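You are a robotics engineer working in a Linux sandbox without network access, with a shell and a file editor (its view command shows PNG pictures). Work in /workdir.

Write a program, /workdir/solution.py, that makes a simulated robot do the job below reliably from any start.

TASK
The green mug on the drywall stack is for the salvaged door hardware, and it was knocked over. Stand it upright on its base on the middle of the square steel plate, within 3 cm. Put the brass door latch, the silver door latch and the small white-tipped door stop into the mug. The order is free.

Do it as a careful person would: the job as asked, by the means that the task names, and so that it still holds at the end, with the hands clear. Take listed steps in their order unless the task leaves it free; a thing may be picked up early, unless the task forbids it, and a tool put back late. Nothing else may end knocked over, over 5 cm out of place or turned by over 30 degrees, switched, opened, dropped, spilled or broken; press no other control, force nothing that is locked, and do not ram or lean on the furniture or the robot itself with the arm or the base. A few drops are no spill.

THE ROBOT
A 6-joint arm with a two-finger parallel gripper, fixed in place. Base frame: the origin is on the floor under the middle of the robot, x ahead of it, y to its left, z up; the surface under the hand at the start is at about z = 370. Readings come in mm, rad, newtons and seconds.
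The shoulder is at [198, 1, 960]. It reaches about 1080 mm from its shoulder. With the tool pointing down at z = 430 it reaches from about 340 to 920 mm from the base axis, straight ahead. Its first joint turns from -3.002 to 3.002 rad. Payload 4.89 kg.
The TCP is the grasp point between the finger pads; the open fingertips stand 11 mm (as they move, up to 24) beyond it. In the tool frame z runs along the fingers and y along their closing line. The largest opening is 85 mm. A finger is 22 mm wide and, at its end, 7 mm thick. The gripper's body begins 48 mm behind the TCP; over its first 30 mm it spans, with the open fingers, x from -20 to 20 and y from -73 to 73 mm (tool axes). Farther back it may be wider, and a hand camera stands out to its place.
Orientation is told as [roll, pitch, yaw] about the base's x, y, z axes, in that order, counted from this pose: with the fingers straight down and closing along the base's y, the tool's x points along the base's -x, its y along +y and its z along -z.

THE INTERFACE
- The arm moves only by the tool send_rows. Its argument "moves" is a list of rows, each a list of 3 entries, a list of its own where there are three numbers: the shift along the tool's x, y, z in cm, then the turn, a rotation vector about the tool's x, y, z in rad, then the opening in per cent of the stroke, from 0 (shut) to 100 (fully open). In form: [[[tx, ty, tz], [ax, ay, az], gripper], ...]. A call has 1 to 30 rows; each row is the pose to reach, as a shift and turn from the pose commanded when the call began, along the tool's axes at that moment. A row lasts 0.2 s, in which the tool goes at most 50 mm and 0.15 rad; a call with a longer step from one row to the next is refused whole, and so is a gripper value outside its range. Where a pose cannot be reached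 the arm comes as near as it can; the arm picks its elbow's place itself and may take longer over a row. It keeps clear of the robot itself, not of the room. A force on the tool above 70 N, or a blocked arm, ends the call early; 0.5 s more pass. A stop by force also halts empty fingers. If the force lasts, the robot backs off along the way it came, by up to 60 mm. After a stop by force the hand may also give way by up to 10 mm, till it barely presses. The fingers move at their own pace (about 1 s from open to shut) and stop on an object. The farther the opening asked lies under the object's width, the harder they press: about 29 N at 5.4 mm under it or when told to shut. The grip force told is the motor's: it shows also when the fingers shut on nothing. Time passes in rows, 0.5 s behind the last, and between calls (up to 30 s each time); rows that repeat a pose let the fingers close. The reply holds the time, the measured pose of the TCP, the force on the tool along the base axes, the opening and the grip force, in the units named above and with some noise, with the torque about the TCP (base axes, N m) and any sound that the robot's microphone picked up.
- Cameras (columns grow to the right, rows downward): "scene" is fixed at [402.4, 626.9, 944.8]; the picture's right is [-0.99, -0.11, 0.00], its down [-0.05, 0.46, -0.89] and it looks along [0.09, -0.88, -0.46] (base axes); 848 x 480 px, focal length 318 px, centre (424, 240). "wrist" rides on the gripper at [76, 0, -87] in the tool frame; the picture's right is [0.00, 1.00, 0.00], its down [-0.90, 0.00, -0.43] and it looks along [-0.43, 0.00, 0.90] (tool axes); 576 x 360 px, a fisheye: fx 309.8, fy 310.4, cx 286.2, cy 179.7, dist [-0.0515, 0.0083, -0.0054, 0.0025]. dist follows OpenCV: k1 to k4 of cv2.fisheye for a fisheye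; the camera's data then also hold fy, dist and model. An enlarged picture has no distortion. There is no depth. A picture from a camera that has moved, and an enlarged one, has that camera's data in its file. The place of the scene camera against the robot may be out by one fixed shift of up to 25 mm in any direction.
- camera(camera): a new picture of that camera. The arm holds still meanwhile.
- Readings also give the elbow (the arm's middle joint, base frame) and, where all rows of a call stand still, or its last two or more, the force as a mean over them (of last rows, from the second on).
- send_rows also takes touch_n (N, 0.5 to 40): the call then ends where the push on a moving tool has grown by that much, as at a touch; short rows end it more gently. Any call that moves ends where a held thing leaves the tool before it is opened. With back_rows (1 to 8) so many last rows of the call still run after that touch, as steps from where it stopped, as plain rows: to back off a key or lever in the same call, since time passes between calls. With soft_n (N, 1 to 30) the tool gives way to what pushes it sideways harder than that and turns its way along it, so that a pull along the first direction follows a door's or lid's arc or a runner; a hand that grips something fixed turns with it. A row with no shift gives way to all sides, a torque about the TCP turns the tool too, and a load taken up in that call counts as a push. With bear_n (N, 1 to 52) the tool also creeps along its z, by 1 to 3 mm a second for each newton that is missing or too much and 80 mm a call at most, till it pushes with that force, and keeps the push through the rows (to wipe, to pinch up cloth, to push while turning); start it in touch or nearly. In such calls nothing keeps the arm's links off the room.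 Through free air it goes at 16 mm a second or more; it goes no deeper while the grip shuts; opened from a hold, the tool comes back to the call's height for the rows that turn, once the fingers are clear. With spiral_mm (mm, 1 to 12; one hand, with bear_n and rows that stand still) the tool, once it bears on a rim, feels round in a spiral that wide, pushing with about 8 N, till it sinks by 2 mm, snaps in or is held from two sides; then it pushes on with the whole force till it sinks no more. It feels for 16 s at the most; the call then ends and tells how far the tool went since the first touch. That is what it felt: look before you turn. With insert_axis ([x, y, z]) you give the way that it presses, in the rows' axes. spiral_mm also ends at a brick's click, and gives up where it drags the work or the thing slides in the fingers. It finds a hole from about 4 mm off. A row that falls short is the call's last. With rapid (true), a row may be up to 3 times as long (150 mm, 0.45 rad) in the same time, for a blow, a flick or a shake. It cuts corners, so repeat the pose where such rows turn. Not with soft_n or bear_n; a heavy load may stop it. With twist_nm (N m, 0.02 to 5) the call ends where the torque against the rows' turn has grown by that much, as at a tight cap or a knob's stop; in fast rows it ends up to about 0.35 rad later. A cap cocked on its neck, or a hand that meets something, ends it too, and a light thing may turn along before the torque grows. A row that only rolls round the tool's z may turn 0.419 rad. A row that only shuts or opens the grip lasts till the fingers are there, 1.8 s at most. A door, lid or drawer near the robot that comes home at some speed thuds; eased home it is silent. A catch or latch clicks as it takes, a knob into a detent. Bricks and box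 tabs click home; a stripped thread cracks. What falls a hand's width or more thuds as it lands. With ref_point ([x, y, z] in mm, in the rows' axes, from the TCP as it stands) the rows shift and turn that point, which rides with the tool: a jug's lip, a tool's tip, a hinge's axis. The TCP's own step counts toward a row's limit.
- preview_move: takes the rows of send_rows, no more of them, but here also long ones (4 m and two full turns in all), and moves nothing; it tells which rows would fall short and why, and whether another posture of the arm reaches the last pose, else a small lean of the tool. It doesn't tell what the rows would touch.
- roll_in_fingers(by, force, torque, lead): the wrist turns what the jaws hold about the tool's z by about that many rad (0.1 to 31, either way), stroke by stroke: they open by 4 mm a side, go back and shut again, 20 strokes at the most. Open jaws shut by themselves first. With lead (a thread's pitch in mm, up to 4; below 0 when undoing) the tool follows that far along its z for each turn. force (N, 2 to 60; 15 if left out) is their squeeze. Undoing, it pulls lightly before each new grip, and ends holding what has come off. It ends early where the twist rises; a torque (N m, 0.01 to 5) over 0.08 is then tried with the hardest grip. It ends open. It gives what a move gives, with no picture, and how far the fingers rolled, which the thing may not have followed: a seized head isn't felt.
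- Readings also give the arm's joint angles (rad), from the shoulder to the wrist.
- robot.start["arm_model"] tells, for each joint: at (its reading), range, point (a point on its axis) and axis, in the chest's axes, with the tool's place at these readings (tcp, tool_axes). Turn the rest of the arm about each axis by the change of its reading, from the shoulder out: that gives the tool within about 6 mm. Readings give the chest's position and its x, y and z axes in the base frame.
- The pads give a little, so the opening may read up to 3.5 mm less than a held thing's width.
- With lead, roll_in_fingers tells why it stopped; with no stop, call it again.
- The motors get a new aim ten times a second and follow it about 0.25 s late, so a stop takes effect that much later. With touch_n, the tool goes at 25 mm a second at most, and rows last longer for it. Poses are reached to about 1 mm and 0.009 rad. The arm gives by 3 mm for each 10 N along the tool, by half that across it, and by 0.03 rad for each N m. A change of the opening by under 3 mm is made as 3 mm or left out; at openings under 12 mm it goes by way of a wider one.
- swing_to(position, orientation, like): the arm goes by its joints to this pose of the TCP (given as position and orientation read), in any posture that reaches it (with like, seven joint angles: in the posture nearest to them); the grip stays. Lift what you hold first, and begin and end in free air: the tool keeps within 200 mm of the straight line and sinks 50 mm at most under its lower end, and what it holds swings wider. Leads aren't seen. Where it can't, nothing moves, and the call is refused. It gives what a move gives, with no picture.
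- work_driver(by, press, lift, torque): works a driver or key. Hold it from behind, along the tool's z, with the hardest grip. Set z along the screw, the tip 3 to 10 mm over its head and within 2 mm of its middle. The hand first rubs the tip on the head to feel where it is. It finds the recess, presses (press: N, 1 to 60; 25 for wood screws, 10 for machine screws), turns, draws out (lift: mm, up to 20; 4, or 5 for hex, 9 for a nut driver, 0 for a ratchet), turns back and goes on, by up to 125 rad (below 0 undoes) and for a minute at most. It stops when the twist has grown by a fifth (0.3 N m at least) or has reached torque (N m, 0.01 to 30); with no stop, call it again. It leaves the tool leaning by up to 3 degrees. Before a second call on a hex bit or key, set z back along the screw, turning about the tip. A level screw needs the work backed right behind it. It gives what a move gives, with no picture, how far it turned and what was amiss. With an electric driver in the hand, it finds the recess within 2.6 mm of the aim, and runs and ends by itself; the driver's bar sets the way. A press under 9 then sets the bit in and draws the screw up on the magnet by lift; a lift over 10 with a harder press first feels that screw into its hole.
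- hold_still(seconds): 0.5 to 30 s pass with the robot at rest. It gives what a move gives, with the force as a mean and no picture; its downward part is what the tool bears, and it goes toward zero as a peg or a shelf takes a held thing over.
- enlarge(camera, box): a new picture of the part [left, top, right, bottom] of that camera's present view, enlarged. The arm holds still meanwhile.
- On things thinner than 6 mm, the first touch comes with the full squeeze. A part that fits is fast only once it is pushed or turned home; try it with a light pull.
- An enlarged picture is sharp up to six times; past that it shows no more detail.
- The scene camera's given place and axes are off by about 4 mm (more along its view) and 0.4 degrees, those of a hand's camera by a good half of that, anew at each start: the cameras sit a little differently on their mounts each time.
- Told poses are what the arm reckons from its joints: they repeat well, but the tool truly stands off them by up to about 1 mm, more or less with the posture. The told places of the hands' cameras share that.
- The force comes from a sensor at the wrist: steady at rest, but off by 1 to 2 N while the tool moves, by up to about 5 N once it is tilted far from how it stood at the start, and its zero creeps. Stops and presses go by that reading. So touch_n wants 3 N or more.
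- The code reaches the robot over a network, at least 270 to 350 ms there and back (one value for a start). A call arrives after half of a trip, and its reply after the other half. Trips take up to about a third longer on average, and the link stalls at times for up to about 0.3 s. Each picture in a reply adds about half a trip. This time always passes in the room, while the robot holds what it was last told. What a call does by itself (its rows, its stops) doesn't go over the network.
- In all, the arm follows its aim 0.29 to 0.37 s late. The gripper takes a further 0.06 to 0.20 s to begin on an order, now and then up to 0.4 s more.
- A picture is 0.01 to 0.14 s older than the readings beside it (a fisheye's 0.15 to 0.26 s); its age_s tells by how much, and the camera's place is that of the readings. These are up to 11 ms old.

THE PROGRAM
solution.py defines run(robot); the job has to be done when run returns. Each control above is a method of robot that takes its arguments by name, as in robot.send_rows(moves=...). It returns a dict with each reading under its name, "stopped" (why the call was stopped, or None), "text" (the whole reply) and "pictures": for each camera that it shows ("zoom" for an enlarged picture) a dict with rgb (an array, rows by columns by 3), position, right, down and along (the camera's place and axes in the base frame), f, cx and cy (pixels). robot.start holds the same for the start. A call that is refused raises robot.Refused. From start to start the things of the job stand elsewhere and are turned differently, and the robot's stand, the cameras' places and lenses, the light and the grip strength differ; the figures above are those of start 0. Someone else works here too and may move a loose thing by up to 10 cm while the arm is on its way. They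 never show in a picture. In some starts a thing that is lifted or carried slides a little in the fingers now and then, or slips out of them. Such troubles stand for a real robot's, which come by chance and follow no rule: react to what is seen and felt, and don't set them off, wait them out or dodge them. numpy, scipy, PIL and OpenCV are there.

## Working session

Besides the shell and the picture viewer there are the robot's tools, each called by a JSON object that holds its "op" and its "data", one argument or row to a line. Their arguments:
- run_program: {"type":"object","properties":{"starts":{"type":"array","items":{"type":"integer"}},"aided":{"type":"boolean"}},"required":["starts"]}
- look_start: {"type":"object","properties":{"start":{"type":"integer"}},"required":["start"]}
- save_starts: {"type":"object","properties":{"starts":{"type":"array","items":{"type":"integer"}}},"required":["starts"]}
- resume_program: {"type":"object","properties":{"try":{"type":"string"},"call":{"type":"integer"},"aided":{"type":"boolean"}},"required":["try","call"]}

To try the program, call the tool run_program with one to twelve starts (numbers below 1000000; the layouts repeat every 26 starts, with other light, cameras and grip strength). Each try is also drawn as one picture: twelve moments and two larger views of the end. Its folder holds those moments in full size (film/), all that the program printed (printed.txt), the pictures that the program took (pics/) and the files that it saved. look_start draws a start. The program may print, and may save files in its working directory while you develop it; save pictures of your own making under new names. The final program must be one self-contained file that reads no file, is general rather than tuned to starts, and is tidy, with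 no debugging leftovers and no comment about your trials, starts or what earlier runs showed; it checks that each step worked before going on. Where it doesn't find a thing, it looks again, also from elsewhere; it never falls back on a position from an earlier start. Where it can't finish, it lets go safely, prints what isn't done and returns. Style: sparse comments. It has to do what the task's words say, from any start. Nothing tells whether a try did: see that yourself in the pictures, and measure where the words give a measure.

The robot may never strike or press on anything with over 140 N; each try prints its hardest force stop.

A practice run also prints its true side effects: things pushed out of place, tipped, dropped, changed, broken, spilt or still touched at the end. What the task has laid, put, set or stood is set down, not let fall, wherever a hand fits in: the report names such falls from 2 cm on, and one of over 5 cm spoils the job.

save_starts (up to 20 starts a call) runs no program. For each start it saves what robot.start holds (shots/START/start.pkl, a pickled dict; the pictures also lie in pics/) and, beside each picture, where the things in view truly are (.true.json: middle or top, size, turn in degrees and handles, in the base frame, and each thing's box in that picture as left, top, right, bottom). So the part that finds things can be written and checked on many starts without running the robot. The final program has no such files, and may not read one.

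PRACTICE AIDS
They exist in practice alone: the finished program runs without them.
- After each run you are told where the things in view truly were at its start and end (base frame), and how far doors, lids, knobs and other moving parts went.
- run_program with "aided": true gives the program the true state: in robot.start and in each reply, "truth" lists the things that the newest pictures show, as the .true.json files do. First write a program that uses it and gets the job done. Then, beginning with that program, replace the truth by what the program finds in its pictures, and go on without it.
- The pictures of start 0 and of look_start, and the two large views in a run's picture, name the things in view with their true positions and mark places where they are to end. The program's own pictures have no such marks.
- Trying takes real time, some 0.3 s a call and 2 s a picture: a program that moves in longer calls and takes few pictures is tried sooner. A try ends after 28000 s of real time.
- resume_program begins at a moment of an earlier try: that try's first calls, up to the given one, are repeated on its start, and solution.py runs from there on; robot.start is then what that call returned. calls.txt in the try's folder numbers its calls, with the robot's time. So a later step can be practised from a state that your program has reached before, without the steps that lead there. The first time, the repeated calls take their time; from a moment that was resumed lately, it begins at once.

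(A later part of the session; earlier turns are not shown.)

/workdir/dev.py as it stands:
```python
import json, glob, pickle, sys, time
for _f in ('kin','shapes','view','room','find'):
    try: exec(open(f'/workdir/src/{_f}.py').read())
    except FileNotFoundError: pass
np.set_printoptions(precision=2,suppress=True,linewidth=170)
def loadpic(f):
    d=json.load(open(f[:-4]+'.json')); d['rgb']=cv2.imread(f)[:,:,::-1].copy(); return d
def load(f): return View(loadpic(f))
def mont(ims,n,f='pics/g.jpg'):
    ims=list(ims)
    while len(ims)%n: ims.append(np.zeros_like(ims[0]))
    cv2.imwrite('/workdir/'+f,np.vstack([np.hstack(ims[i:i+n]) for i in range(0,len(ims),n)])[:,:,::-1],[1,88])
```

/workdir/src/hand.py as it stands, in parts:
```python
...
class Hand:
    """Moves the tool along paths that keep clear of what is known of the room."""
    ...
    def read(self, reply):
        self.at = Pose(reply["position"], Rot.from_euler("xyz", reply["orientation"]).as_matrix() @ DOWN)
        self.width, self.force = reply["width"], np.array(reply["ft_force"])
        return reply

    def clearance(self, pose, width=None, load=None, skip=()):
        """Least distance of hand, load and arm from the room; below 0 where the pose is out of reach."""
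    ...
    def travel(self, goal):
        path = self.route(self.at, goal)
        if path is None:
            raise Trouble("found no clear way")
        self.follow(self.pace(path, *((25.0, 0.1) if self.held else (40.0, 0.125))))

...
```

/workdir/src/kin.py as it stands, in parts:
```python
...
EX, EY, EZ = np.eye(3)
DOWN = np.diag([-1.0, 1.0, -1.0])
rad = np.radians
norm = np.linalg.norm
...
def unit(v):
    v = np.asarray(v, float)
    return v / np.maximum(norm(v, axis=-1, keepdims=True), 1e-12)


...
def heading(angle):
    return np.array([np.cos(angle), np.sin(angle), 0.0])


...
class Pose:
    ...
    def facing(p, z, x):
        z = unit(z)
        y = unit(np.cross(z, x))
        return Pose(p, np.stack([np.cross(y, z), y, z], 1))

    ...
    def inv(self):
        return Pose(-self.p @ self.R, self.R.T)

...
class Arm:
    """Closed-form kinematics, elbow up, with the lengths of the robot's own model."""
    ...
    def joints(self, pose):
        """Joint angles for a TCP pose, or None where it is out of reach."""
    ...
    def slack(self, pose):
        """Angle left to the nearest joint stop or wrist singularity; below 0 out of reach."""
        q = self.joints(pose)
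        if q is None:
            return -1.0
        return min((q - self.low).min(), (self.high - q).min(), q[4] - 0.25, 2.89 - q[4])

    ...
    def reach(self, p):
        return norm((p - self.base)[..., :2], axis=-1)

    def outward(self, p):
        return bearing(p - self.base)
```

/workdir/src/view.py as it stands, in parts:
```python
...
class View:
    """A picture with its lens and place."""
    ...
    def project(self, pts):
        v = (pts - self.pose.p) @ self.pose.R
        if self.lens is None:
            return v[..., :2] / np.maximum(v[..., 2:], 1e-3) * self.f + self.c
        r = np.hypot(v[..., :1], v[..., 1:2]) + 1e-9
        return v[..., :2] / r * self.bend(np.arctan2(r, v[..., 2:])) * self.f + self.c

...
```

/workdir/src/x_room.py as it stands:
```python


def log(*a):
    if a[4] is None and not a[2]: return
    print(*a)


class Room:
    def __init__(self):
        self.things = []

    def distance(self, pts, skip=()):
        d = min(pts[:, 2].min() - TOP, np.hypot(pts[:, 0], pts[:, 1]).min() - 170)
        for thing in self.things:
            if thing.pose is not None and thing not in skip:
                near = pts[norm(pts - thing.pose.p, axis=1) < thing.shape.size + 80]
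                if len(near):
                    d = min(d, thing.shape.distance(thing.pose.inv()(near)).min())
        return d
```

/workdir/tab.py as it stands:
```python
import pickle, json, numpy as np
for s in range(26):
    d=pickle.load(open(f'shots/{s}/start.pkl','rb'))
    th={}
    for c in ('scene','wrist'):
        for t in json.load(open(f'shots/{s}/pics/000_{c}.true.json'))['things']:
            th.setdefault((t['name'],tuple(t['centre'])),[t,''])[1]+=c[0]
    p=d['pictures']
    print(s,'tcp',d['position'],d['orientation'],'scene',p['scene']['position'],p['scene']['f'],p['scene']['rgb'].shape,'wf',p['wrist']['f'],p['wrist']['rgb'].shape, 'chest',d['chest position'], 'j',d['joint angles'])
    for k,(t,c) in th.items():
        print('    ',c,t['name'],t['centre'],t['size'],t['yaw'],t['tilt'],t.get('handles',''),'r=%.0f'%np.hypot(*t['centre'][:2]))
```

```bash
cd /workdir; python tab.py; cat t6.py; cat shots/0/pics/000_wrist.true.json | head -c 2500; ls runs/004_start0/pics runs/008_start50/pics
```

```text
0 tcp [198.4, -612.0, 866.3] [0.0, 0.0, 0.0] scene [402.4 626.9 944.8] 318.2 (480, 848, 3) wf 309.8 (360, 576, 3) chest [0.0, 0.2, 959.7] j [-1.564, 0.476, 0.0, 1.719, 2.196, 1.571, -1.564]
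     sw mug [550.0, -355.0, 401.0] [116.0, 78.0, 95.0] 43.0 89 [[580.0, -316.0, 377.0]] r=655
     sw square steel cover [732.0, -98.0, 371.0] [100.0, 100.0, 3.0] -67.0 0  r=739
     sw door stop [444.0, -560.0, 397.0] [26.0, 26.0, 54.0] -167.0 0  r=715
     sw door latch [633.0, -183.0, 382.0] [74.0, 56.0, 25.0] -160.0 1  r=659
     sw door latch [234.0, -571.0, 382.0] [74.0, 56.0, 25.0] 104.0 1  r=617
1 tcp [473.8, -26.2, 907.7] [0.0, 0.0, 0.002] scene [  69.4 -491.3 1101.6] 365.0 (480, 848, 3) wf 309.8 (360, 576, 3) chest [-0.1, 0.1, 959.9] j [-0.393, -0.051, 0.0, 2.264, 2.213, 1.571, -0.394]
     sw mug [748.0, -249.0, 401.0] [116.0, 78.0, 95.0] 88.0 89 [[742.0, -200.0, 377.0]] r=788
     sw square steel cover [1003.0, -108.0, 371.0] [100.0, 100.0, 3.0] 86.0 0  r=1009
     sw door stop [627.0, -682.0, 397.0] [26.0, 26.0, 54.0] 44.0 0  r=926
     sw door latch [421.0, 16.0, 382.0] [74.0, 56.0, 25.0] 107.0 1  r=421
     sw door latch [647.0, -349.0, 382.0] [74.0, 56.0, 25.0] -134.0 1  r=735
2 tcp [620.3, -67.7, 890.2] [0.0, 0.0, 0.0] scene [  49.9  478.  1102.6] 326.7 (480, 848, 3) wf 309.8 (360, 576, 3) chest [-0.2, 0.1, 960.2] j [-0.36, 0.316, 0.0, 1.888, 2.204, 1.571, -0.36]
     sw mug [668.0, -461.0, 401.0] [116.0, 78.0, 95.0] 43.0 89 [[697.0, -423.0, 377.0]] r=812
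     sw square steel cover [875.0, -451.0, 371.0] [100.0, 100.0, 3.0] 45.0 0  r=984
     sw door stop [580.0, -742.0, 397.0] [26.0, 26.0, 54.0] 25.0 0  r=942
     sw door latch [534.0, -222.0, 382.0] [74.0, 56.0, 25.0] -44.0 1  r=578
     sw door latch [444.0, -376.0, 382.0] [74.0, 56.0, 25.0] 150.0 1  r=582
3 tcp [502.9, -341.1, 919.5] [0.0, -0.002, 0.001] scene [ 236.6 -507.4 1098.1] 257.4 (480, 848, 3) wf 309.8 (360, 576, 3) chest [-0.1, 0.1, 960.2] j [-0.899, 0.264, 0.0, 1.869, 2.133, 1.569, -0.899]
     sw mug [703.0, -508.0, 401.0] [116.0, 78.0, 95.0] 43.0 89 [[733.0, -469.0, 377.0]] r=867
     sw square steel cover [861.0, -148.0, 371.0] [100.0, 100.0, 3.0] -173.0 0  r=874
     sw door stop [565.0, -728.0, 397.0] [26.0, 26.0, 54.0] -74.0 0  r=922
     sw door latch [595.0, -258.0, 382.0] [74.0, 56.0, 25.0] 166.0 1  r=649
     sw door latch [353.0, -670.0, 382.0] [74.0, 56.0, 25.0] 133.0 1  r=757
4 tcp [192.8, -597.1, 906.9] [0.0, 0.0, 0.0] scene [ 398.7  475.7 1107.2] 321.9 (480, 848, 3) wf 309.8 (360, 576, 3) chest [-0.1, -0.1, 959.9] j [-1.573, 0.391, 0.0, 1.726, 2.119, 1.571, -1.573]
     sw mug [748.0, -407.0, 401.0] [116.0, 78.0, 95.0] 88.0 89 [[742.0, -358.0, 377.0]] r=852
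     sw square steel cover [987.0, -152.0, 371.0] [100.0, 100.0, 3.0] 38.0 0  r=999
     sw door stop [541.0, -724.0, 397.0] [26.0, 26.0, 54.0] -100.0 0  r=904
     sw door latch [640.0, -154.0, 382.0] [74.0, 56.0, 25.0] 160.0 1  r=658
     sw door latch [471.0, -474.0, 382.0] [74.0, 56.0, 25.0] -125.0 1  r=668
5 tcp [256.2, -529.3, 876.2] [0.002, 0.0, 0.0] scene [ 412.5  479.6 1106.2] 312.2 (480, 848, 3) wf 309.8 (360, 576, 3) chest [-0.1, -0.1, 960.0] j [-1.456, 0.337, 0.0, 1.901, 2.238, 1.571, -1.456]
     sw mug [655.0, -389.0, 401.0] [116.0, 78.0, 95.0] 43.0 89 [[684.0, -350.0, 377.0]] r=762
     sw square steel cover [688.0, -257.0, 371.0] [100.0, 100.0, 3.0] -178.0 0  r=734
     sw door stop [383.0, -447.0, 397.0] [26.0, 26.0, 54.0] -25.0 0  r=589
     sw door latch [827.0, 63.0, 382.0] [74.0, 56.0, 25.0] 51.0 1  r=829
     sw door latch [463.0, -400.0, 382.0] [74.0, 56.0, 25.0] 104.0 1  r=612
6 tcp [238.3, -426.1, 910.1] [0.0, -0.002, 0.002] scene [ 393.8 -633.  1098. ] 274.2 (480, 848, 3) wf 309.8 (360, 576, 3) chest [0.0, -0.1, 959.9] j [-1.47, 0.061, 0.0, 2.143, 2.204, 1.569, -1.473]
     sw mug [629.0, -363.0, 401.0] [116.0, 78.0, 95.0] 43.0 89 [[658.0, -324.0, 377.0]] r=726
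     sw square steel cover [827.0, -337.0, 371.0] [100.0, 100.0, 3.0] 175.0 0  r=893
     sw door stop [392.0, -387.0, 397.0] [26.0, 26.0, 54.0] -180.0 0  r=551
     sw door latch [762.0, -65.0, 382.0] [74.0, 56.0, 25.0] -34.0 1  r=765
     sw door latch [511.0, -468.0, 382.0] [74.0, 56.0, 25.0] -160.0 1  r=693
7 tcp [391.6, 255.4, 875.4] [-0.002, 0.002, 0.0] scene [ 396.9 -477.6 1103.7] 377.3 (480, 848, 3) wf 309.8 (360, 576, 3) chest [0.0, -0.1, 960.1] j [0.33, 0.024, 0.0, 2.297, 2.32, 1.571, 0.33]
     sw mug [678.0, 590.0, 401.0] [116.0, 78.0, 95.0] 133.0 89 [[639.0, 620.0, 377.0]] r=899
     sw square steel cover [529.0, 829.0, 371.0] [100.0, 100.0, 3.0] 113.0 0  r=983
     sw door stop [841.0, 477.0, 397.0] [26.0, 26.0, 54.0] -12.0 0  r=967
     sw door latch [395.0, 356.0, 382.0] [74.0, 56.0, 25.0] 113.0 1  r=532
     sw door latch [544.0, 368.0, 382.0] [74.0, 56.0, 25.0] -129.0 1  r=657
8 tcp [454.9, -304.9, 939.0] [0.0, 0.0, 0.0] scene [  67.7 -484.6  945.4] 262.8 (480, 848, 3) wf 309.8 (360, 576, 3) chest [0.2, 0.1, 959.9] j [-0.93, 0.105, 0.0, 2.007, 2.11, 1.571, -0.929]
     sw mug [748.0, -182.0, 401.0] [116.0, 78.0, 95.0] 88.0 89 [[742.0, -134.0, 377.0]] r=770
     sw square steel cover [1013.0, 1.0, 371.0] [100.0, 100.0, 3.0] 87.0 0  r=1013
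     sw door stop [684.0, -478.0, 397.0] [26.0, 26.0, 54.0] -60.0 0  r=834
     sw door latch [463.0, 251.0, 382.0] [74.0, 56.0, 25.0] -67.0 1  r=527
     sw door latch [441.0, -405.0, 382.0] [74.0, 56.0, 25.0] -110.0 1  r=599
9 tcp [256.3, -419.3, 850.0] [0.002, 0.002, 0.005] scene [  74.2 -501.7  946.9] 345.4 (480, 848, 3) wf 309.8 (360, 576, 3) chest [-0.0, -0.1, 960.0] j [-1.426, 0.178, 0.0, 2.21, 2.388, 1.573, -1.431]
     sw mug [789.0, -594.0, 401.0] [116.0, 78.0, 95.0] 43.0 89 [[819.0, -555.0, 377.0]] r=988
     sw square steel cover [870.0, -462.0, 371.0] [100.0, 100.0, 3.0] 17.0 0  r=985
     sw door stop [622.0, -607.0, 397.0] [26.0, 26.0, 54.0] 160.0 0  r=869
     sw door latch [818.0, -268.0, 382.0] [74.0, 56.0, 25.0] -42.0 1  r=861
     sw door latch [544.0, -619.0, 382.0] [74.0, 56.0, 25.0] 131.0 1  r=824
10 tcp [432.2, -160.8, 917.5] [0.0, 0.0, 0.0] scene [ 416.6  483.4 1105.3] 293.5 (480, 848, 3) wf 309.8 (360, 576, 3) chest [-0.1, 0.0, 960.0] j [-0.744, -0.093, 0.0, 2.271, 2.178, 1.571, -0.744]
     sw mug [548.0, -582.0, 401.0] [116.0, 78.0, 95.0] 43.0 89 [[577.0, -543.0, 377.0]] r=799
     sw square steel cover [735.0, -393.0, 371.0] [100.0, 100.0, 3.0] -9.0 0  r=833
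     sw door stop [330.0, -569.0, 397.0] [26.0, 26.0, 54.0] 69.0 0  r=658
     sw door latch [537.0, -139.0, 382.0] [74.0, 56.0, 25.0] 162.0 1  r=555
     sw door latch [384.0, -732.0, 382.0] [74.0, 56.0, 25.0] -151.0 1  r=827
11 tcp [169.8, -601.8, 917.3] [0.0, 0.0, 0.0] scene [397.5 476.3 945.9] 355.3 (480, 848, 3) wf 309.8 (360, 576, 3) chest [-0.1, -0.1, 960.0] j [-1.611, 0.379, 0.0, 1.714, 2.093, 1.571, -1.611]
     sw mug [721.0, -455.0, 401.0] [116.0, 78.0, 95.0] 43.0 89 [[750.0, -416.0, 377.0]] r=853
     sw square steel cover [894.0, -180.0, 371.0] [100.0, 100.0, 3.0] 66.0 0  r=912
     sw door stop [483.0, -565.0, 397.0] [26.0, 26.0, 54.0] 169.0 0  r=743
     sw door latch [699.0, -37.0, 382.0] [74.0, 56.0, 25.0] 135.0 1  r=700
     sw door latch [333.0, -432.0, 382.0] [74.0, 56.0, 25.0] -103.0 1  r=545
12 tcp [455.7, -286.8, 918.2] [0.0, 0.0, -0.002] scene [ 228.7 -482.5 1099.4] 380.3 (480, 848, 3) wf 309.8 (360, 576, 3) chest [0.1, -0.1, 959.9] j [-0.904, 0.112, 0.0, 2.063, 2.173, 1.571, -0.904]
     sw mug [698.0, -150.0, 401.0] [116.0, 78.0, 95.0] 88.0 89 [[692.0, -102.0, 377.0]] r=714
     sw square steel cover [967.0, 171.0, 371.0] [100.0, 100.0, 3.0] 9.0 0  r=982
     sw door stop [657.0, -300.0, 397.0] [26.0, 26.0, 54.0] -80.0 0  r=722
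     sw door latch [347.0, 182.0, 382.0] [74.0, 56.0, 25.0] -23.0 1  r=392
     sw door latch [558.0, -300.0, 382.0] [74.0, 56.0, 25.0] -147.0 1  r=634
13 tcp [531.6, -54.0, 872.8] [0.0, 0.0, 0.002] scene [  67.7 -641.6 1099.5] 354.6 (480, 848, 3) wf 309.8 (360, 576, 3) chest [0.1, 0.1, 960.1] j [-0.4, 0.157, 0.0, 2.155, 2.313, 1.571, -0.401]
     sw mug [781.0, -412.0, 401.0] [116.0, 78.0, 95.0] 88.0 89 [[775.0, -363.0, 377.0]] r=883
     sw square steel cover [900.0, -223.0, 371.0] [100.0, 100.0, 3.0] -121.0 0  r=927
     sw door stop [642.0, -605.0, 397.0] [26.0, 26.0, 54.0] 26.0 0  r=882
     sw door latch [690.0, -334.0, 382.0] [74.0, 56.0, 25.0] 123.0 1  r=767
     sw door latch [396.0, -666.0, 382.0] [74.0, 56.0, 25.0] -126.0 1  r=775
14 tcp [136.9, -465.0, 893.3] [0.0, 0.002, 0.0] scene [  62.4 -635.2 1099.2] 327.3 (480, 848, 3) wf 309.8 (360, 576, 3) chest [-0.0, 0.1, 959.9] j [-1.695, 0.112, 0.0, 2.142, 2.253, 1.573, -1.695]
     sw mug [714.0, -449.0, 401.0] [116.0, 78.0, 95.0] 43.0 89 [[744.0, -410.0, 377.0]] r=843
     sw square steel cover [700.0, -344.0, 371.0] [100.0, 100.0, 3.0] 42.0 0  r=780
     sw door stop [636.0, -555.0, 397.0] [26.0, 26.0, 54.0] 25.0 0  r=844
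     sw door latch [728.0, -193.0, 382.0] [74.0, 56.0, 25.0] -107.0 1  r=753
     sw door latch [477.0, -393.0, 382.0] [74.0, 56.0, 25.0] 163.0 1  r=618
15 tcp [482.4, 311.0, 938.8] [-0.002, 0.002, 0.0] scene [ 382.  -632.2 1110.3] 266.4 (480, 848, 3) wf 309.8 (360, 576, 3) chest [-0.1, -0.1, 960.1] j [0.377, 0.164, 0.0, 1.937, 2.1, 1.571, 0.377]
     sw mug [386.0, 723.0, 401.0] [116.0, 78.0, 95.0] 133.0 89 [[348.0, 753.0, 377.0]] r=820
     sw square steel cover [304.0, 861.0, 371.0] [100.0, 100.0, 3.0] 172.0 0  r=913
     sw door stop [710.0, 653.0, 397.0] [26.0, 26.0, 54.0] 143.0 0  r=965
     sw door latch [149.0, 768.0, 382.0] [74.0, 56.0, 25.0] -101.0 1  r=782
     sw door latch [324.0, 266.0, 382.0] [74.0, 56.0, 25.0] 5.0 1  r=419
16 tcp [581.8, 207.2, 908.5] [0.0, -0.002, 0.0] scene [ 73.5 491.9 948.6] 322.1 (480, 848, 3) wf 309.8 (360, 576, 3) chest [-0.0, -0.1, 960.1] j [0.136, 0.284, 0.0, 1.876, 2.161, 1.571, 0.136]
     sw mug [882.0, -62.0, 401.0] [116.0, 78.0, 95.0] 88.0 89 [[876.0, -14.0, 377.0]] r=884
     sw square steel cover [907.0, 351.0, 371.0] [100.0, 100.0, 3.0] -94.0 0  r=973
     sw door stop [646.0, -368.0, 397.0] [26.0, 26.0, 54.0] 179.0 0  r=743
     sw door latch [505.0, 147.0, 382.0] [74.0, 56.0, 25.0] 180.0 1  r=526
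     sw door latch [884.0, -426.0, 382.0] [74.0, 56.0, 25.0] 155.0 1  r=981
17 tcp [603.6, -193.6, 878.8] [0.0, 0.0, 0.0] scene [ 407.3  626.1 1109. ] 349.6 (480, 848, 3) wf 309.8 (360, 576, 3) chest [0.0, 0.0, 960.0] j [-0.576, 0.358, 0.0, 1.862, 2.22, 1.571, -0.576]
     sw mug [573.0, -485.0, 401.0] [116.0, 78.0, 95.0] 43.0 89 [[603.0, -447.0, 377.0]] r=751
     sw square steel cover [910.0, -267.0, 371.0] [100.0, 100.0, 3.0] 157.0 0  r=948
     sw door stop [404.0, -798.0, 397.0] [26.0, 26.0, 54.0] 144.0 0  r=894
     sw door latch [649.0, -184.0, 382.0] [74.0, 56.0, 25.0] 134.0 1  r=675
     sw door latch [176.0, -572.0, 382.0] [74.0, 56.0, 25.0] -79.0 1  r=598
18 tcp [556.0, 66.9, 887.4] [0.0, 0.004, 0.002] scene [  71.5 -501.6  942. ] 257.4 (480, 848, 3) wf 309.8 (360, 576, 3) chest [0.1, 0.1, 960.0] j [-0.138, 0.188, 0.0, 2.066, 2.251, 1.571, -0.14]
     sw mug [749.0, -360.0, 401.0] [116.0, 78.0, 95.0] 88.0 89 [[742.0, -311.0, 377.0]] r=831
     sw square steel cover [975.0, -122.0, 371.0] [100.0, 100.0, 3.0] 77.0 0  r=983
     sw door stop [640.0, -655.0, 397.0] [26.0, 26.0, 54.0] 4.0 0  r=916
     sw door latch [519.0, -246.0, 382.0] [74.0, 56.0, 25.0] 56.0 1  r=574
     sw door latch [431.0, -662.0, 382.0] [74.0, 56.0, 25.0] 142.0 1  r=790
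19 tcp [582.9, 14.9, 913.3] [0.0, -0.002, 0.002] scene [ 399.6  480.1 1100. ] 322.1 (480, 848, 3) wf 309.8 (360, 576, 3) chest [-0.2, 0.0, 960.2] j [-0.232, 0.194, 0.0, 1.977, 2.173, 1.571, -0.232]
     sw mug [635.0, 138.0, 401.0] [116.0, 78.0, 95.0] 88.0 89 [[629.0, 186.0, 377.0]] r=650
     sw square steel cover [899.0, 240.0, 371.0] [100.0, 100.0, 3.0] 104.0 0  r=930
     sw door stop [461.0, -115.0, 397.0] [26.0, 26.0, 54.0] -150.0 0  r=475
     sw door latch [532.0, 180.0, 382.0] [74.0, 56.0, 25.0] -132.0 1  r=562
     sw door latch [444.0, -21.0, 382.0] [74.0, 56.0, 25.0] 28.0 1  r=444
20 tcp [358.8, -274.9, 847.1] [0.002, 0.0, 0.002] scene [ 228.2 -636.4 1096.1] 321.6 (480, 848, 3) wf 309.8 (360, 576, 3) chest [0.1, 0.0, 960.0] j [-1.08, 0.059, 0.0, 2.363, 2.421, 1.571, -1.082]
     sw mug [559.0, -566.0, 401.0] [116.0, 78.0, 95.0] 42.0 89 [[589.0, -528.0, 377.0]] r=796
     sw square steel cover [788.0, -380.0, 371.0] [100.0, 100.0, 3.0] -40.0 0  r=875
     sw door stop [433.0, -461.0, 397.0] [26.0, 26.0, 54.0] 51.0 0  r=632
     sw door latch [491.0, -332.0, 382.0] [74.0, 56.0, 25.0] -149.0 1  r=593
     sw door latch [436.0, -683.0, 382.0] [74.0, 56.0, 25.0] 6.0 1  r=810
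21 tcp [443.2, -467.9, 909.6] [0.0, 0.0, 0.0] scene [  66.3 -508.  1098.1] 298.1 (480, 848, 3) wf 309.8 (360, 576, 3) chest [0.1, 0.0, 960.0] j [-1.108, 0.374, 0.0, 1.745, 2.119, 1.571, -1.108]
     sw mug [544.0, -349.0, 401.0] [116.0, 78.0, 95.0] 43.0 89 [[573.0, -310.0, 377.0]] r=646
     sw square steel cover [683.0, -283.0, 371.0] [100.0, 100.0, 3.0] 89.0 0  r=739
     sw door stop [512.0, -628.0, 397.0] [26.0, 26.0, 54.0] 97.0 0  r=810
     sw door latch [763.0, -137.0, 382.0] [74.0, 56.0, 25.0] 50.0 1  r=775
     sw door latch [267.0, -566.0, 382.0] [74.0, 56.0, 25.0] -118.0 1  r=626
22 tcp [646.6, -0.7, 884.4] [0.0, -0.002, -0.002] scene [ 225.2 -631.2 1099.5] 257.4 (480, 848, 3) wf 309.8 (360, 576, 3) chest [0.0, -0.2, 960.1] j [-0.232, 0.37, 0.0, 1.829, 2.199, 1.571, -0.23]
     sw mug [749.0, -337.0, 401.0] [116.0, 78.0, 95.0] 88.0 89 [[742.0, -288.0, 377.0]] r=821
     sw square steel cover [902.0, -131.0, 371.0] [100.0, 100.0, 3.0] -46.0 0  r=911
     sw door stop [751.0, -462.0, 397.0] [26.0, 26.0, 54.0] 166.0 0  r=882
     sw door latch [445.0, -87.0, 382.0] [74.0, 56.0, 25.0] -51.0 1  r=453
     sw door latch [469.0, -578.0, 382.0] [74.0, 56.0, 25.0] 67.0 1  r=744
23 tcp [456.1, -16.2, 915.6] [0.0, 0.0, 0.0] scene [ 238.3 -495.7 1098.7] 257.4 (480, 848, 3) wf 309.8 (360, 576, 3) chest [0.0, -0.0, 960.1] j [-0.386, -0.113, 0.0, 2.293, 2.18, 1.571, -0.386]
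     sw mug [578.0, -381.0, 401.0] [116.0, 78.0, 95.0] 44.0 89 [[608.0, -341.0, 380.0]] r=692
     sw square steel cover [631.0, -298.0, 371.0] [100.0, 100.0, 3.0] -174.0 0  r=698
     sw door stop [474.0, -620.0, 397.0] [26.0, 26.0, 54.0] 6.0 0  r=780
     sw door latch [676.0, -172.0, 382.0] [74.0, 56.0, 25.0] -112.0 1  r=698
     sw door latch [344.0, -501.0, 382.0] [74.0, 56.0, 25.0] -49.0 1  r=608
24 tcp [463.5, 185.2, 875.6] [0.0, -0.002, 0.002] scene [ 395.4 -628.7 1102.3] 388.1 (480, 848, 3) wf 309.8 (360, 576, 3) chest [-0.0, 0.3, 960.2] j [0.124, 0.082, 0.0, 2.234, 2.318, 1.571, 0.122]
     sw mug [798.0, -50.0, 401.0] [116.0, 78.0, 95.0] 88.0 89 [[792.0, -2.0, 377.0]] r=800
     sw square steel cover [990.0, 168.0, 371.0] [100.0, 100.0, 3.0] 13.0 0  r=1004
     sw door stop [610.0, -198.0, 397.0] [26.0, 26.0, 54.0] -9.0 0  r=641
     sw door latch [532.0, 95.0, 382.0] [74.0, 56.0, 25.0] -87.0 1  r=540
     sw door latch [572.0, -110.0, 382.0] [74.0, 56.0, 25.0] -2.0 1  r=582
25 tcp [622.2, -54.6, 861.8] [0.0, 0.0, 0.0] scene [ 397.6 -631.9 1098.2] 300.9 (480, 848, 3) wf 309.8 (360, 576, 3) chest [0.1, 0.1, 960.0] j [-0.337, 0.361, 0.0, 1.915, 2.276, 1.571, -0.337]
     sw mug [572.0, -377.0, 401.0] [116.0, 78.0, 95.0] 43.0 89 [[602.0, -338.0, 377.0]] r=685
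     sw square steel cover [688.0, -339.0, 371.0] [100.0, 100.0, 3.0] 40.0 0  r=767
     sw door stop [357.0, -342.0, 397.0] [26.0, 26.0, 54.0] 175.0 0  r=494
     sw door latch [581.0, -142.0, 382.0] [74.0, 56.0, 25.0] 27.0 1  r=598
     sw door latch [197.0, -525.0, 382.0] [74.0, 56.0, 25.0] -146.0 1  r=561
from dev import *
ims=[]
for s in (0,2,5,7,9,11,13,14,18,21,23,24):
    v=View(pickle.load(open(f'shots/{s}/start.pkl','rb'))['pictures']['wrist'])
    gx,gy=v.slope(1.3); m=np.sqrt((gx**2+gy**2).max(-1))
    im=v.rgb.copy()
    im[m>0.014]=(0,0,255); im[m>0.02]=(255,255,0); im[m>0.03]=(255,0,0)
    print(s,np.median(m[60:200,200:380]),np.percentile(m[60:200,200:380],25))
    ims.append(im)
mont(ims,3)
{"time_s": 0.0, "things": [{"name": "mug", "centre": [550.0, -355.0, 401.0], "size": [116.0, 78.0, 95.0], "yaw": 43.0, "tilt": 89, "foot_top_z": [339.0, 462.0], "handles": [[580.0, -316.0, 377.0]], "box": [366, 214, 417, 264]}, {"name": "square steel cover", "centre": [732.0, -98.0, 371.0], "size": [100.0, 100.0, 3.0], "yaw": -67.0, "tilt": 0, "foot_top_z": [370.0, 373.0], "box": [440, 260, 471, 289]}, {"name": "door stop", "centre": [444.0, -560.0, 397.0], "size": [26.0, 26.0, 54.0], "yaw": -167.0, "tilt": 0, "foot_top_z": [370.0, 424.0], "box": [304, 192, 315, 213]}, {"name": "door latch", "centre": [633.0, -183.0, 382.0], "size": [74.0, 56.0, 25.0], "yaw": -160.0, "tilt": 1, "foot_top_z": [368.0, 395.0], "box": [430, 245, 454, 271]}, {"name": "door latch", "centre": [234.0, -571.0, 382.0], "size": [74.0, 56.0, 25.0], "yaw": 104.0, "tilt": 1, "foot_top_z": [368.0, 395.0], "box": [288, 84, 328, 115]}]}runs/004_start0/pics:
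000_scene.json
000_scene.png
000_wrist.json
000_wrist.png
002_wrist.json
002_wrist.png
003_zoom.json
003_zoom.png
006_zoom.json
006_zoom.png
008_wrist.json
008_wrist.png
009_zoom.json
009_zoom.png
012_zoom.json
012_zoom.png
014_wrist.json
014_wrist.png
015_zoom.json
015_zoom.png
018_zoom.json
018_zoom.png
021_wrist.json
021_wrist.png
022_zoom.json
022_zoom.png
024_zoom.json
024_zoom.png
027_wrist.json
027_wrist.png
028_zoom.json
028_zoom.png
030_zoom.json
030_zoom.png
031_scene.json
031_scene.png

runs/008_start50/pics:
000_scene.json
000_scene.png
000_wrist.json
000_wrist.png
008_wrist.json
008_wrist.png
016_wrist.json
016_wrist.png
025_wrist.json
025_wrist.png
028_wrist.json
028_wrist.png
032_wrist.json
032_wrist.png
039_zoom.json
039_zoom.png
040_wrist.json
040_wrist.png
048_wrist.json
048_wrist.png
056_wrist.json
056_wrist.png
064_wrist.json
064_wrist.png
067_wrist.json
067_wrist.png
070_wrist.json
070_wrist.png
076_zoom.json
076_zoom.png
077_wrist.json
077_wrist.png
084_wrist.json
084_wrist.png
088_wrist.json
088_wrist.png
090_wrist.json
090_wrist.png
097_zoom.json
097_zoom.png
098_wrist.json
098_wrist.png
105_wrist.json
105_wrist.png
112_wrist.json
112_wrist.png
113_scene.json
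113_scene.png
```

View /workdir/start0/pics/000_scene.png

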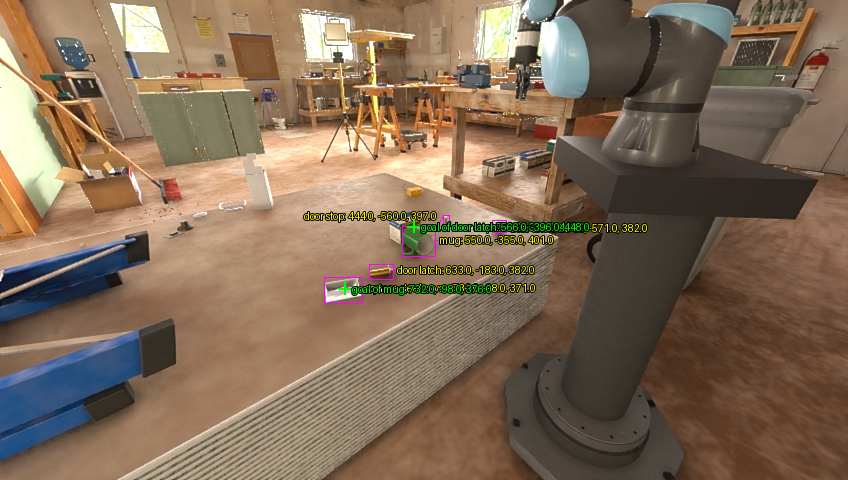

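View /workdir/start0/pics/000_wrist.png

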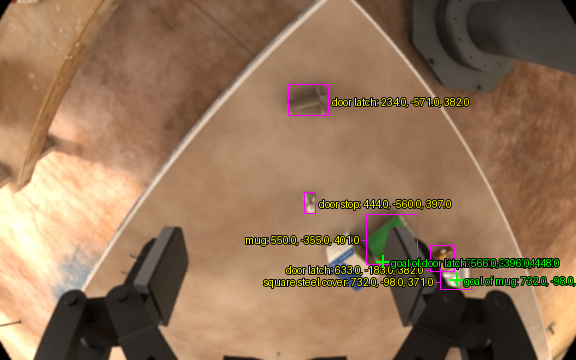

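```bash
cd /workdir; cat grid.py; python grid.py pics/g.jpg 4 480 runs/004_start0/pics/*zoom.png; echo
```

```text
import sys, cv2, numpy as np
# grid.py out ncols cellw files...
out,n,w=sys.argv[1],int(sys.argv[2]),int(sys.argv[3])
ims=[]
for f in sys.argv[4:]:
    im=cv2.imread(f); im=cv2.resize(im,(w,int(im.shape[0]*w/im.shape[1])),interpolation=cv2.INTER_AREA if im.shape[1]>w else cv2.INTER_CUBIC)
    cv2.putText(im,'/'.join(f.split('/')[-3::2])[-32:],(3,14),0,0.45,(0,255,255),1); ims.append(im)
rows=[]
for i in range(0,len(ims),n):
    g=ims[i:i+n]; h=max(a.shape[0] for a in g)
    g=[np.pad(a,((0,h-a.shape[0]),(0,0),(0,0))) for a in g]+[np.zeros((h,w,3),np.uint8)]*(n-len(g))
    rows.append(np.hstack(g))
cv2.imwrite(out,np.vstack(rows),[1,90])
```

View /workdir/pics/g.jpg

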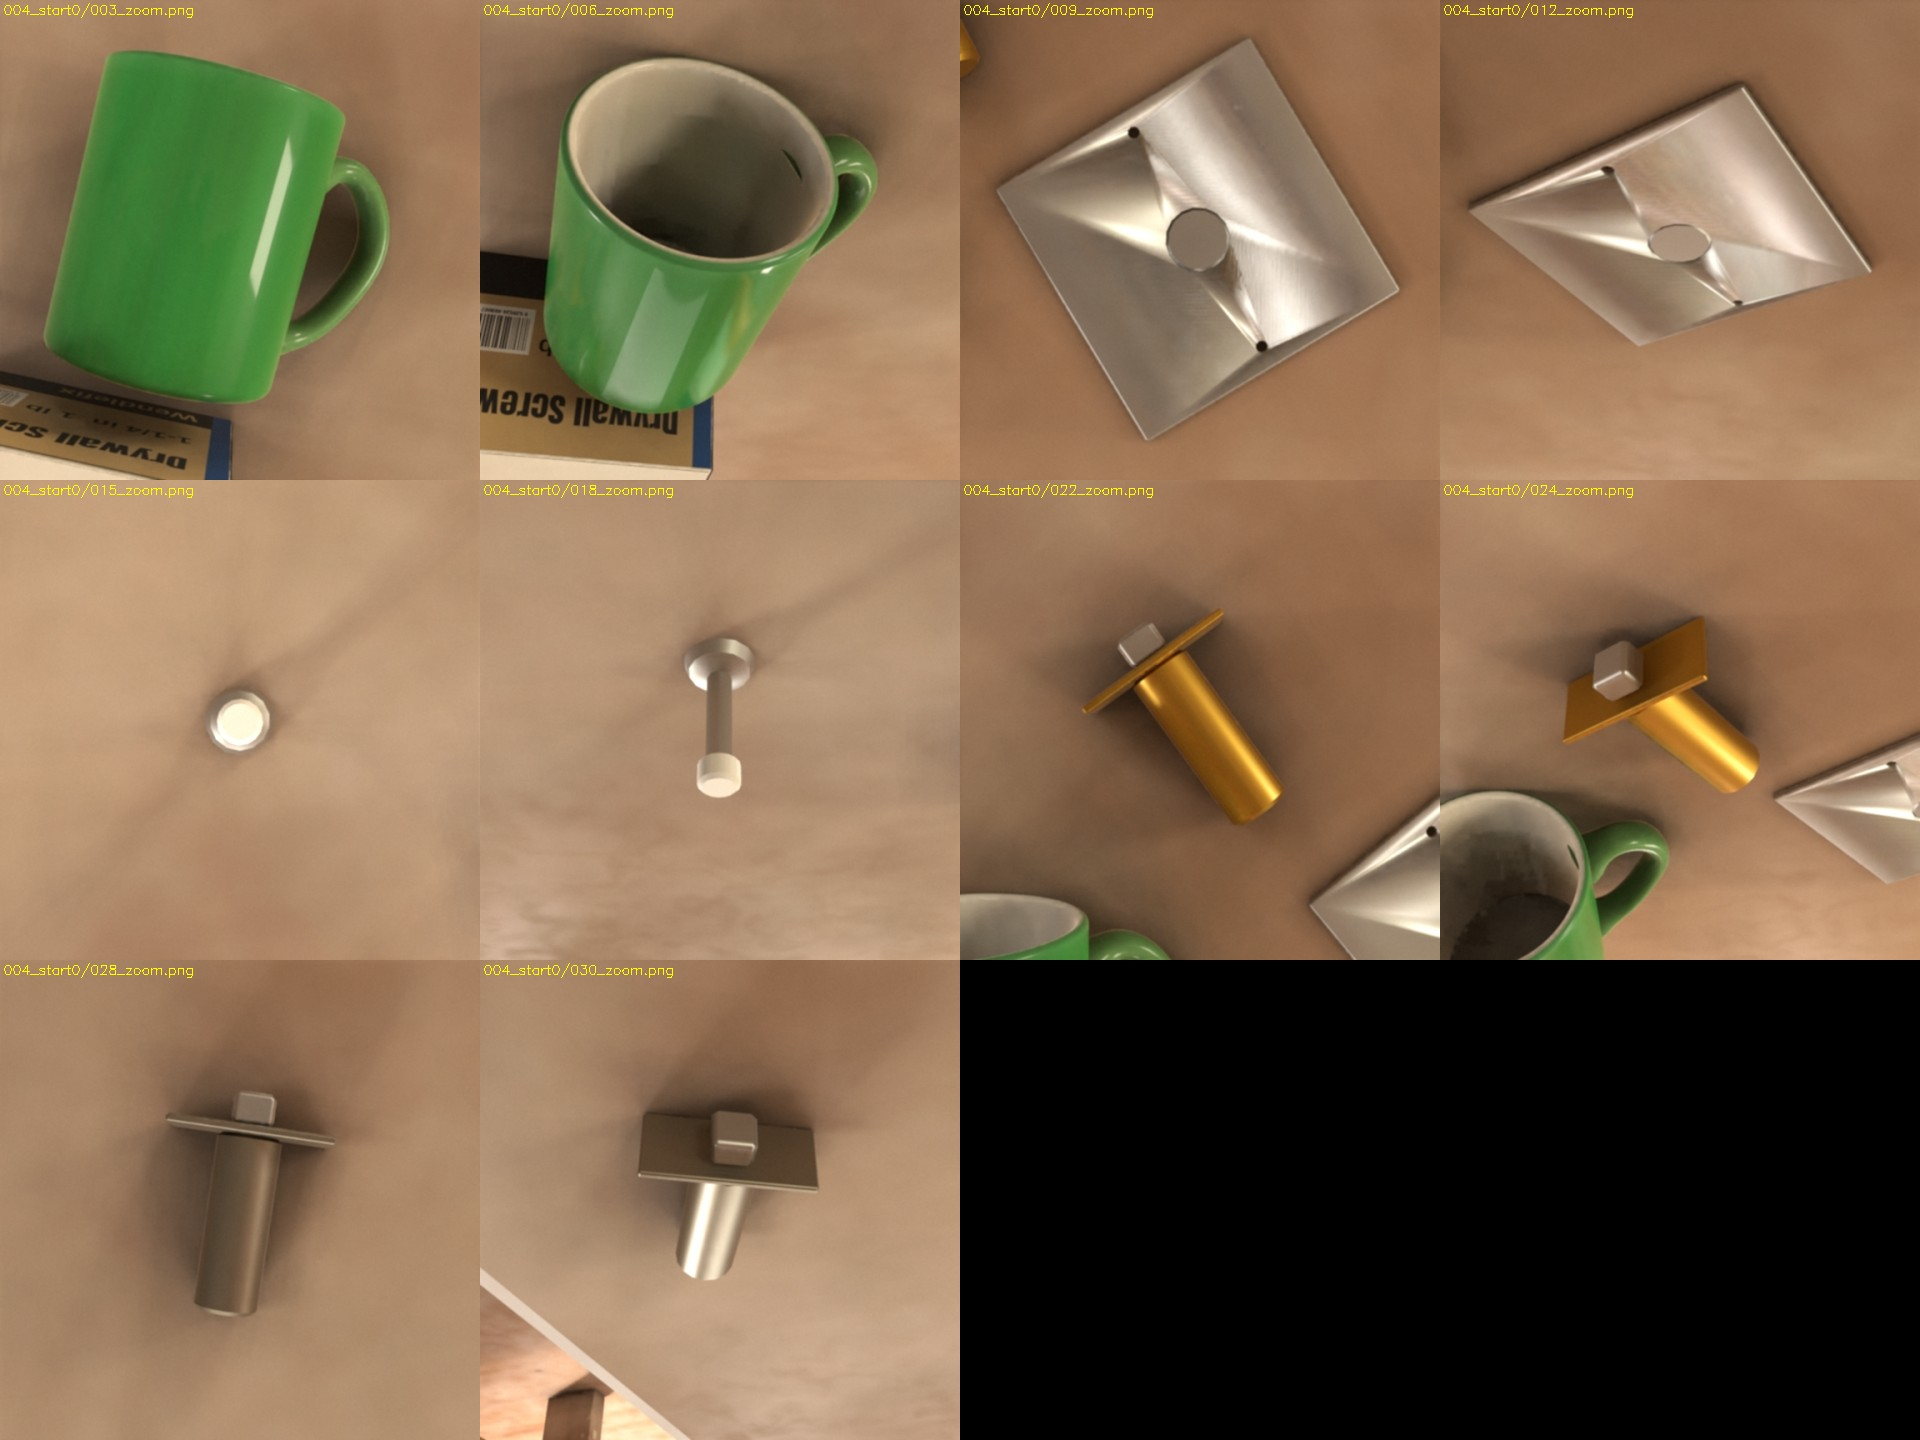

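```bash
cd /workdir; python -c "import mujoco" 2>&1 | tail -1
cat > src/e4.py <<'EOF'


def run(robot):
    import json
    room = Room(); h = Hand(robot, room)
    lens = View(robot.start["pictures"]["wrist"])
    mount = h.at.inv() @ lens.pose

    def aim(eye, target, way):
        z = unit(target - eye)
        return Pose.facing(eye, z, np.cross(way, z)) @ mount.inv()

    def zoom(p, r):
        lens.pose = h.at @ mount
        c = lens.project(p); half = float(np.clip(r / norm(p - lens.pose.p) * lens.f[0], 24, 179))
        c = np.clip(c, half, lens.size - half)
        return robot.enlarge(camera="wrist", box=[int(v) for v in (*(c - half), *(c + half))])

    truth = {}
    def note(r):
        for t in r.get('truth', []):
            k = (t['name'], round(t['centre'][0] / 8), round(t['centre'][1] / 8))
            truth.setdefault(k, t)
    note(robot.start)
    sign = 1 if h.arm.outward(h.at.p) < 0 else -1
    for i, a in enumerate(sign * np.arange(-70, 71, 20)):
        w = heading(rad(a))
        eye = h.arm.base * [1, 1, 0] + (430, 370)[i % 2] * w + 950 * EZ
        pitch = rad((8, 33)[i % 2])
        h.travel(aim(eye, eye + np.sin(pitch) * w - np.cos(pitch) * EZ, w))
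        note(h.read(robot.camera(camera="wrist")))
        if i == 3:
            zoom(h.at(np.array([0, 42, 0.])), 28); zoom(h.at(np.array([0, -42, 0.])), 28)
    ts = [t for t in truth.values() if t['name'][:3] in ('mug', 'doo', 'squ')]
    for t in sorted(ts, key=lambda t: -sign * h.arm.outward(np.array(t['centre'], float))):
        p = np.array(t['centre'], float); w = heading(h.arm.outward(p))
        for pitch in rad([22, 5, -12]):
            g = aim(p + 360 * (EZ - np.tan(pitch) * w), p, w)
            if h.clearance(g) > 60 and h.arm.reach(g.p) > 330: break
        h.travel(g)
        note(h.read(robot.camera(camera="wrist")))
        zoom(p + np.append(np.random.uniform(-15, 15, 2), 0), 100)
    json.dump(list(truth.values()), open('truth.json', 'w'))
EOF
cat src/kin.py src/shapes.py src/hand.py src/view.py src/x_room.py src/e4.py > solution.py; cat mock.py | head -60
```

```text
"""kinematic stand-in for the robot, to shake out code errors"""
import pickle, json, sys, numpy as np, time
from scipy.spatial.transform import Rotation as Rot
import solution as S
class Robot:
    class Refused(Exception): pass
    def __init__(s,n):
        s.start=pickle.load(open(f'shots/{n}/start.pkl','rb'))
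        s.start['truth']=json.load(open(f'shots/{n}/pics/000_scene.true.json'))['things']
        s.P=S.Pose(s.start['position'],S.DOWN); s.w=85.; s.widths=[78,14,22,22,14,78]; s.shut=False
    def rep(s): return dict(position=s.P.p,orientation=Rot.from_matrix(s.P.R@S.DOWN.T).as_euler('xyz'),width=s.w,ft_force=[0,0,0],moment=[0,0,0],grasp_force=0,stopped=None,truth=[])
    def send_rows(s,moves,**k):
        last=s.P
        for t,a,g in moves:
            P=s.P@S.Pose(np.array(t)*10,Rot.from_rotvec(a).as_matrix()); d=last.gap(P); assert d[0]<=50 and d[1]<=0.15,d; last=P
        s.P=P
        if g>0: s.w=g*.85; s.shut=False
        elif not s.shut: s.w=s.widths.pop(0); s.shut=True
        return s.rep()
    def hold_still(s,**k): return s.rep()
    camera=enlarge=hold_still
t=time.time(); S.run(Robot(int(sys.argv[1]))); print('time',time.time()-t)
```

```bash
cd /workdir; for s in 0 1 4 7 9 15 16 12; do python mock.py $s 2>&1 | tail -2; done; rm -f truth.json
```

```text
    raise Trouble("found no clear way")
solution.Trouble: found no clear way
time 0.2774465084075928
    raise Trouble("found no clear way")
solution.Trouble: found no clear way
time 0.14905047416687012
time 0.12408256530761719
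    raise Trouble("found no clear way")
solution.Trouble: found no clear way
    raise Trouble("found no clear way")
solution.Trouble: found no clear way
    raise Trouble("found no clear way")
solution.Trouble: found no clear way
```

```bash
cd /workdir; cat > t7.py <<'EOF'
from dev import *
st=pickle.load(open('shots/0/start.pkl','rb')); arm=Arm(st)
print(arm.low,arm.high,arm.base,arm.upper,arm.fore,arm.side,arm.wrist,arm.hand)
at=Pose(st['position'],DOWN); mount=at.inv()@View(st['pictures']['wrist']).pose
def aim(eye, target, way):
    z = unit(target - eye)
    return Pose.facing(eye, z, np.cross(way, z)) @ mount.inv()
for r in (330,370,430,500):
  for pitch in (0,8,20,33):
    w=EX; eye=arm.base*[1,1,0]+r*w+950*EZ
    g=aim(eye, eye+np.sin(rad(pitch))*w-np.cos(rad(pitch))*EZ,w)
    print(r,pitch,g.p,g.x,arm.joints(g),round(arm.slack(g),2))
EOF
python t7.py
```

```text
[-2.97 -1.66  0.03 -1.15 -2.97 -3.05] [2.97 1.95 2.86 4.76 2.97 3.05] [ 60.    0.2 959.7] 425.0637848992666 391.9840327381529 133.96693 99.97667000000003 242.03003
330 0 [422.58   0.94 838.96] [-0.9   0.    0.43] [-0.29  0.19  2.17  1.93  1.69 -0.26] 0.69
330 8 [437.72   0.94 844.58] [-0.95  0.    0.3 ] [-0.3   0.13  2.22  2.06  1.66 -0.29] 0.64
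330 20 [458.59   0.94 856.8 ] [-1.   0.   0.1] [-0.32  0.05  2.3   2.27  1.6  -0.32] 0.56
330 33 [477.8    0.94 874.62] [-0.99  0.   -0.13] [-0.35 -0.02  2.4   2.5   1.53 -0.35] 0.47
370 0 [462.58   0.94 838.96] [-0.9   0.    0.43] [-0.27  0.27  2.06  1.9   1.68 -0.24] 0.8
370 8 [477.72   0.94 844.58] [-0.95  0.    0.3 ] [-0.28  0.22  2.11  2.04  1.65 -0.26] 0.75
370 20 [498.59   0.94 856.8 ] [-1.   0.   0.1] [-0.29  0.15  2.2   2.25  1.6  -0.29] 0.66
370 33 [517.8    0.94 874.62] [-0.99  0.   -0.13] [-0.32  0.08  2.29  2.5   1.53 -0.31] 0.57
430 0 [522.58   0.94 838.96] [-0.9   0.    0.43] [-0.24  0.39  1.89  1.84  1.67 -0.21] 0.98
430 8 [537.72   0.94 844.58] [-0.95  0.    0.3 ] [-0.24  0.34  1.94  1.99  1.64 -0.23] 0.92
430 20 [558.59   0.94 856.8 ] [-1.   0.   0.1] [-0.26  0.27  2.03  2.21  1.6  -0.26] 0.83
430 33 [577.8    0.94 874.62] [-0.99  0.   -0.13] [-0.28  0.21  2.14  2.47  1.54 -0.27] 0.73
500 0 [592.58   0.94 838.96] [-0.9   0.    0.43] [-0.21  0.52  1.67  1.75  1.66 -0.19] 1.2
500 8 [607.72   0.94 844.58] [-0.95  0.    0.3 ] [-0.22  0.48  1.73  1.91  1.64 -0.21] 1.13
500 20 [628.59   0.94 856.8 ] [-1.   0.   0.1] [-0.23  0.41  1.83  2.14  1.59 -0.23] 1.03
500 33 [647.8    0.94 874.62] [-0.99  0.   -0.13] [-0.24  0.35  1.94  2.41  1.54 -0.24] 0.92
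```

```bash
cd /workdir; sed -i 's/np.hypot(pts\[:, 0\], pts\[:, 1\]).min() - 170)/np.maximum(np.hypot(pts[:, 0], pts[:, 1]) - 170, pts[:, 2] - 1000).min())/' src/x_room.py
cat src/kin.py src/shapes.py src/hand.py src/view.py src/x_room.py src/e4.py > solution.py
for s in $(seq 0 25); do python mock.py $s 2>&1 | tail -1; done; rm -f truth.json
```

```text
time 0.1280372142791748
time 0.14308524131774902
time 0.1524965763092041
time 0.14095687866210938
time 0.1486964225769043
time 0.12868094444274902
time 0.13347697257995605
time 0.1624622344970703
time 0.13788771629333496
time 0.12576818466186523
time 0.13763856887817383
time 0.1286320686340332
time 0.12832117080688477
time 0.14232277870178223
time 0.14060759544372559
time 0.15117716789245605
time 0.13399291038513184
time 0.16133546829223633
time 0.20365023612976074
time 0.14130496978759766
time 0.22111725807189941
time 0.13012433052062988
time 0.14825963973999023
time 0.12954473495483398
time 0.13161087036132812
time 0.1397228240966797
```

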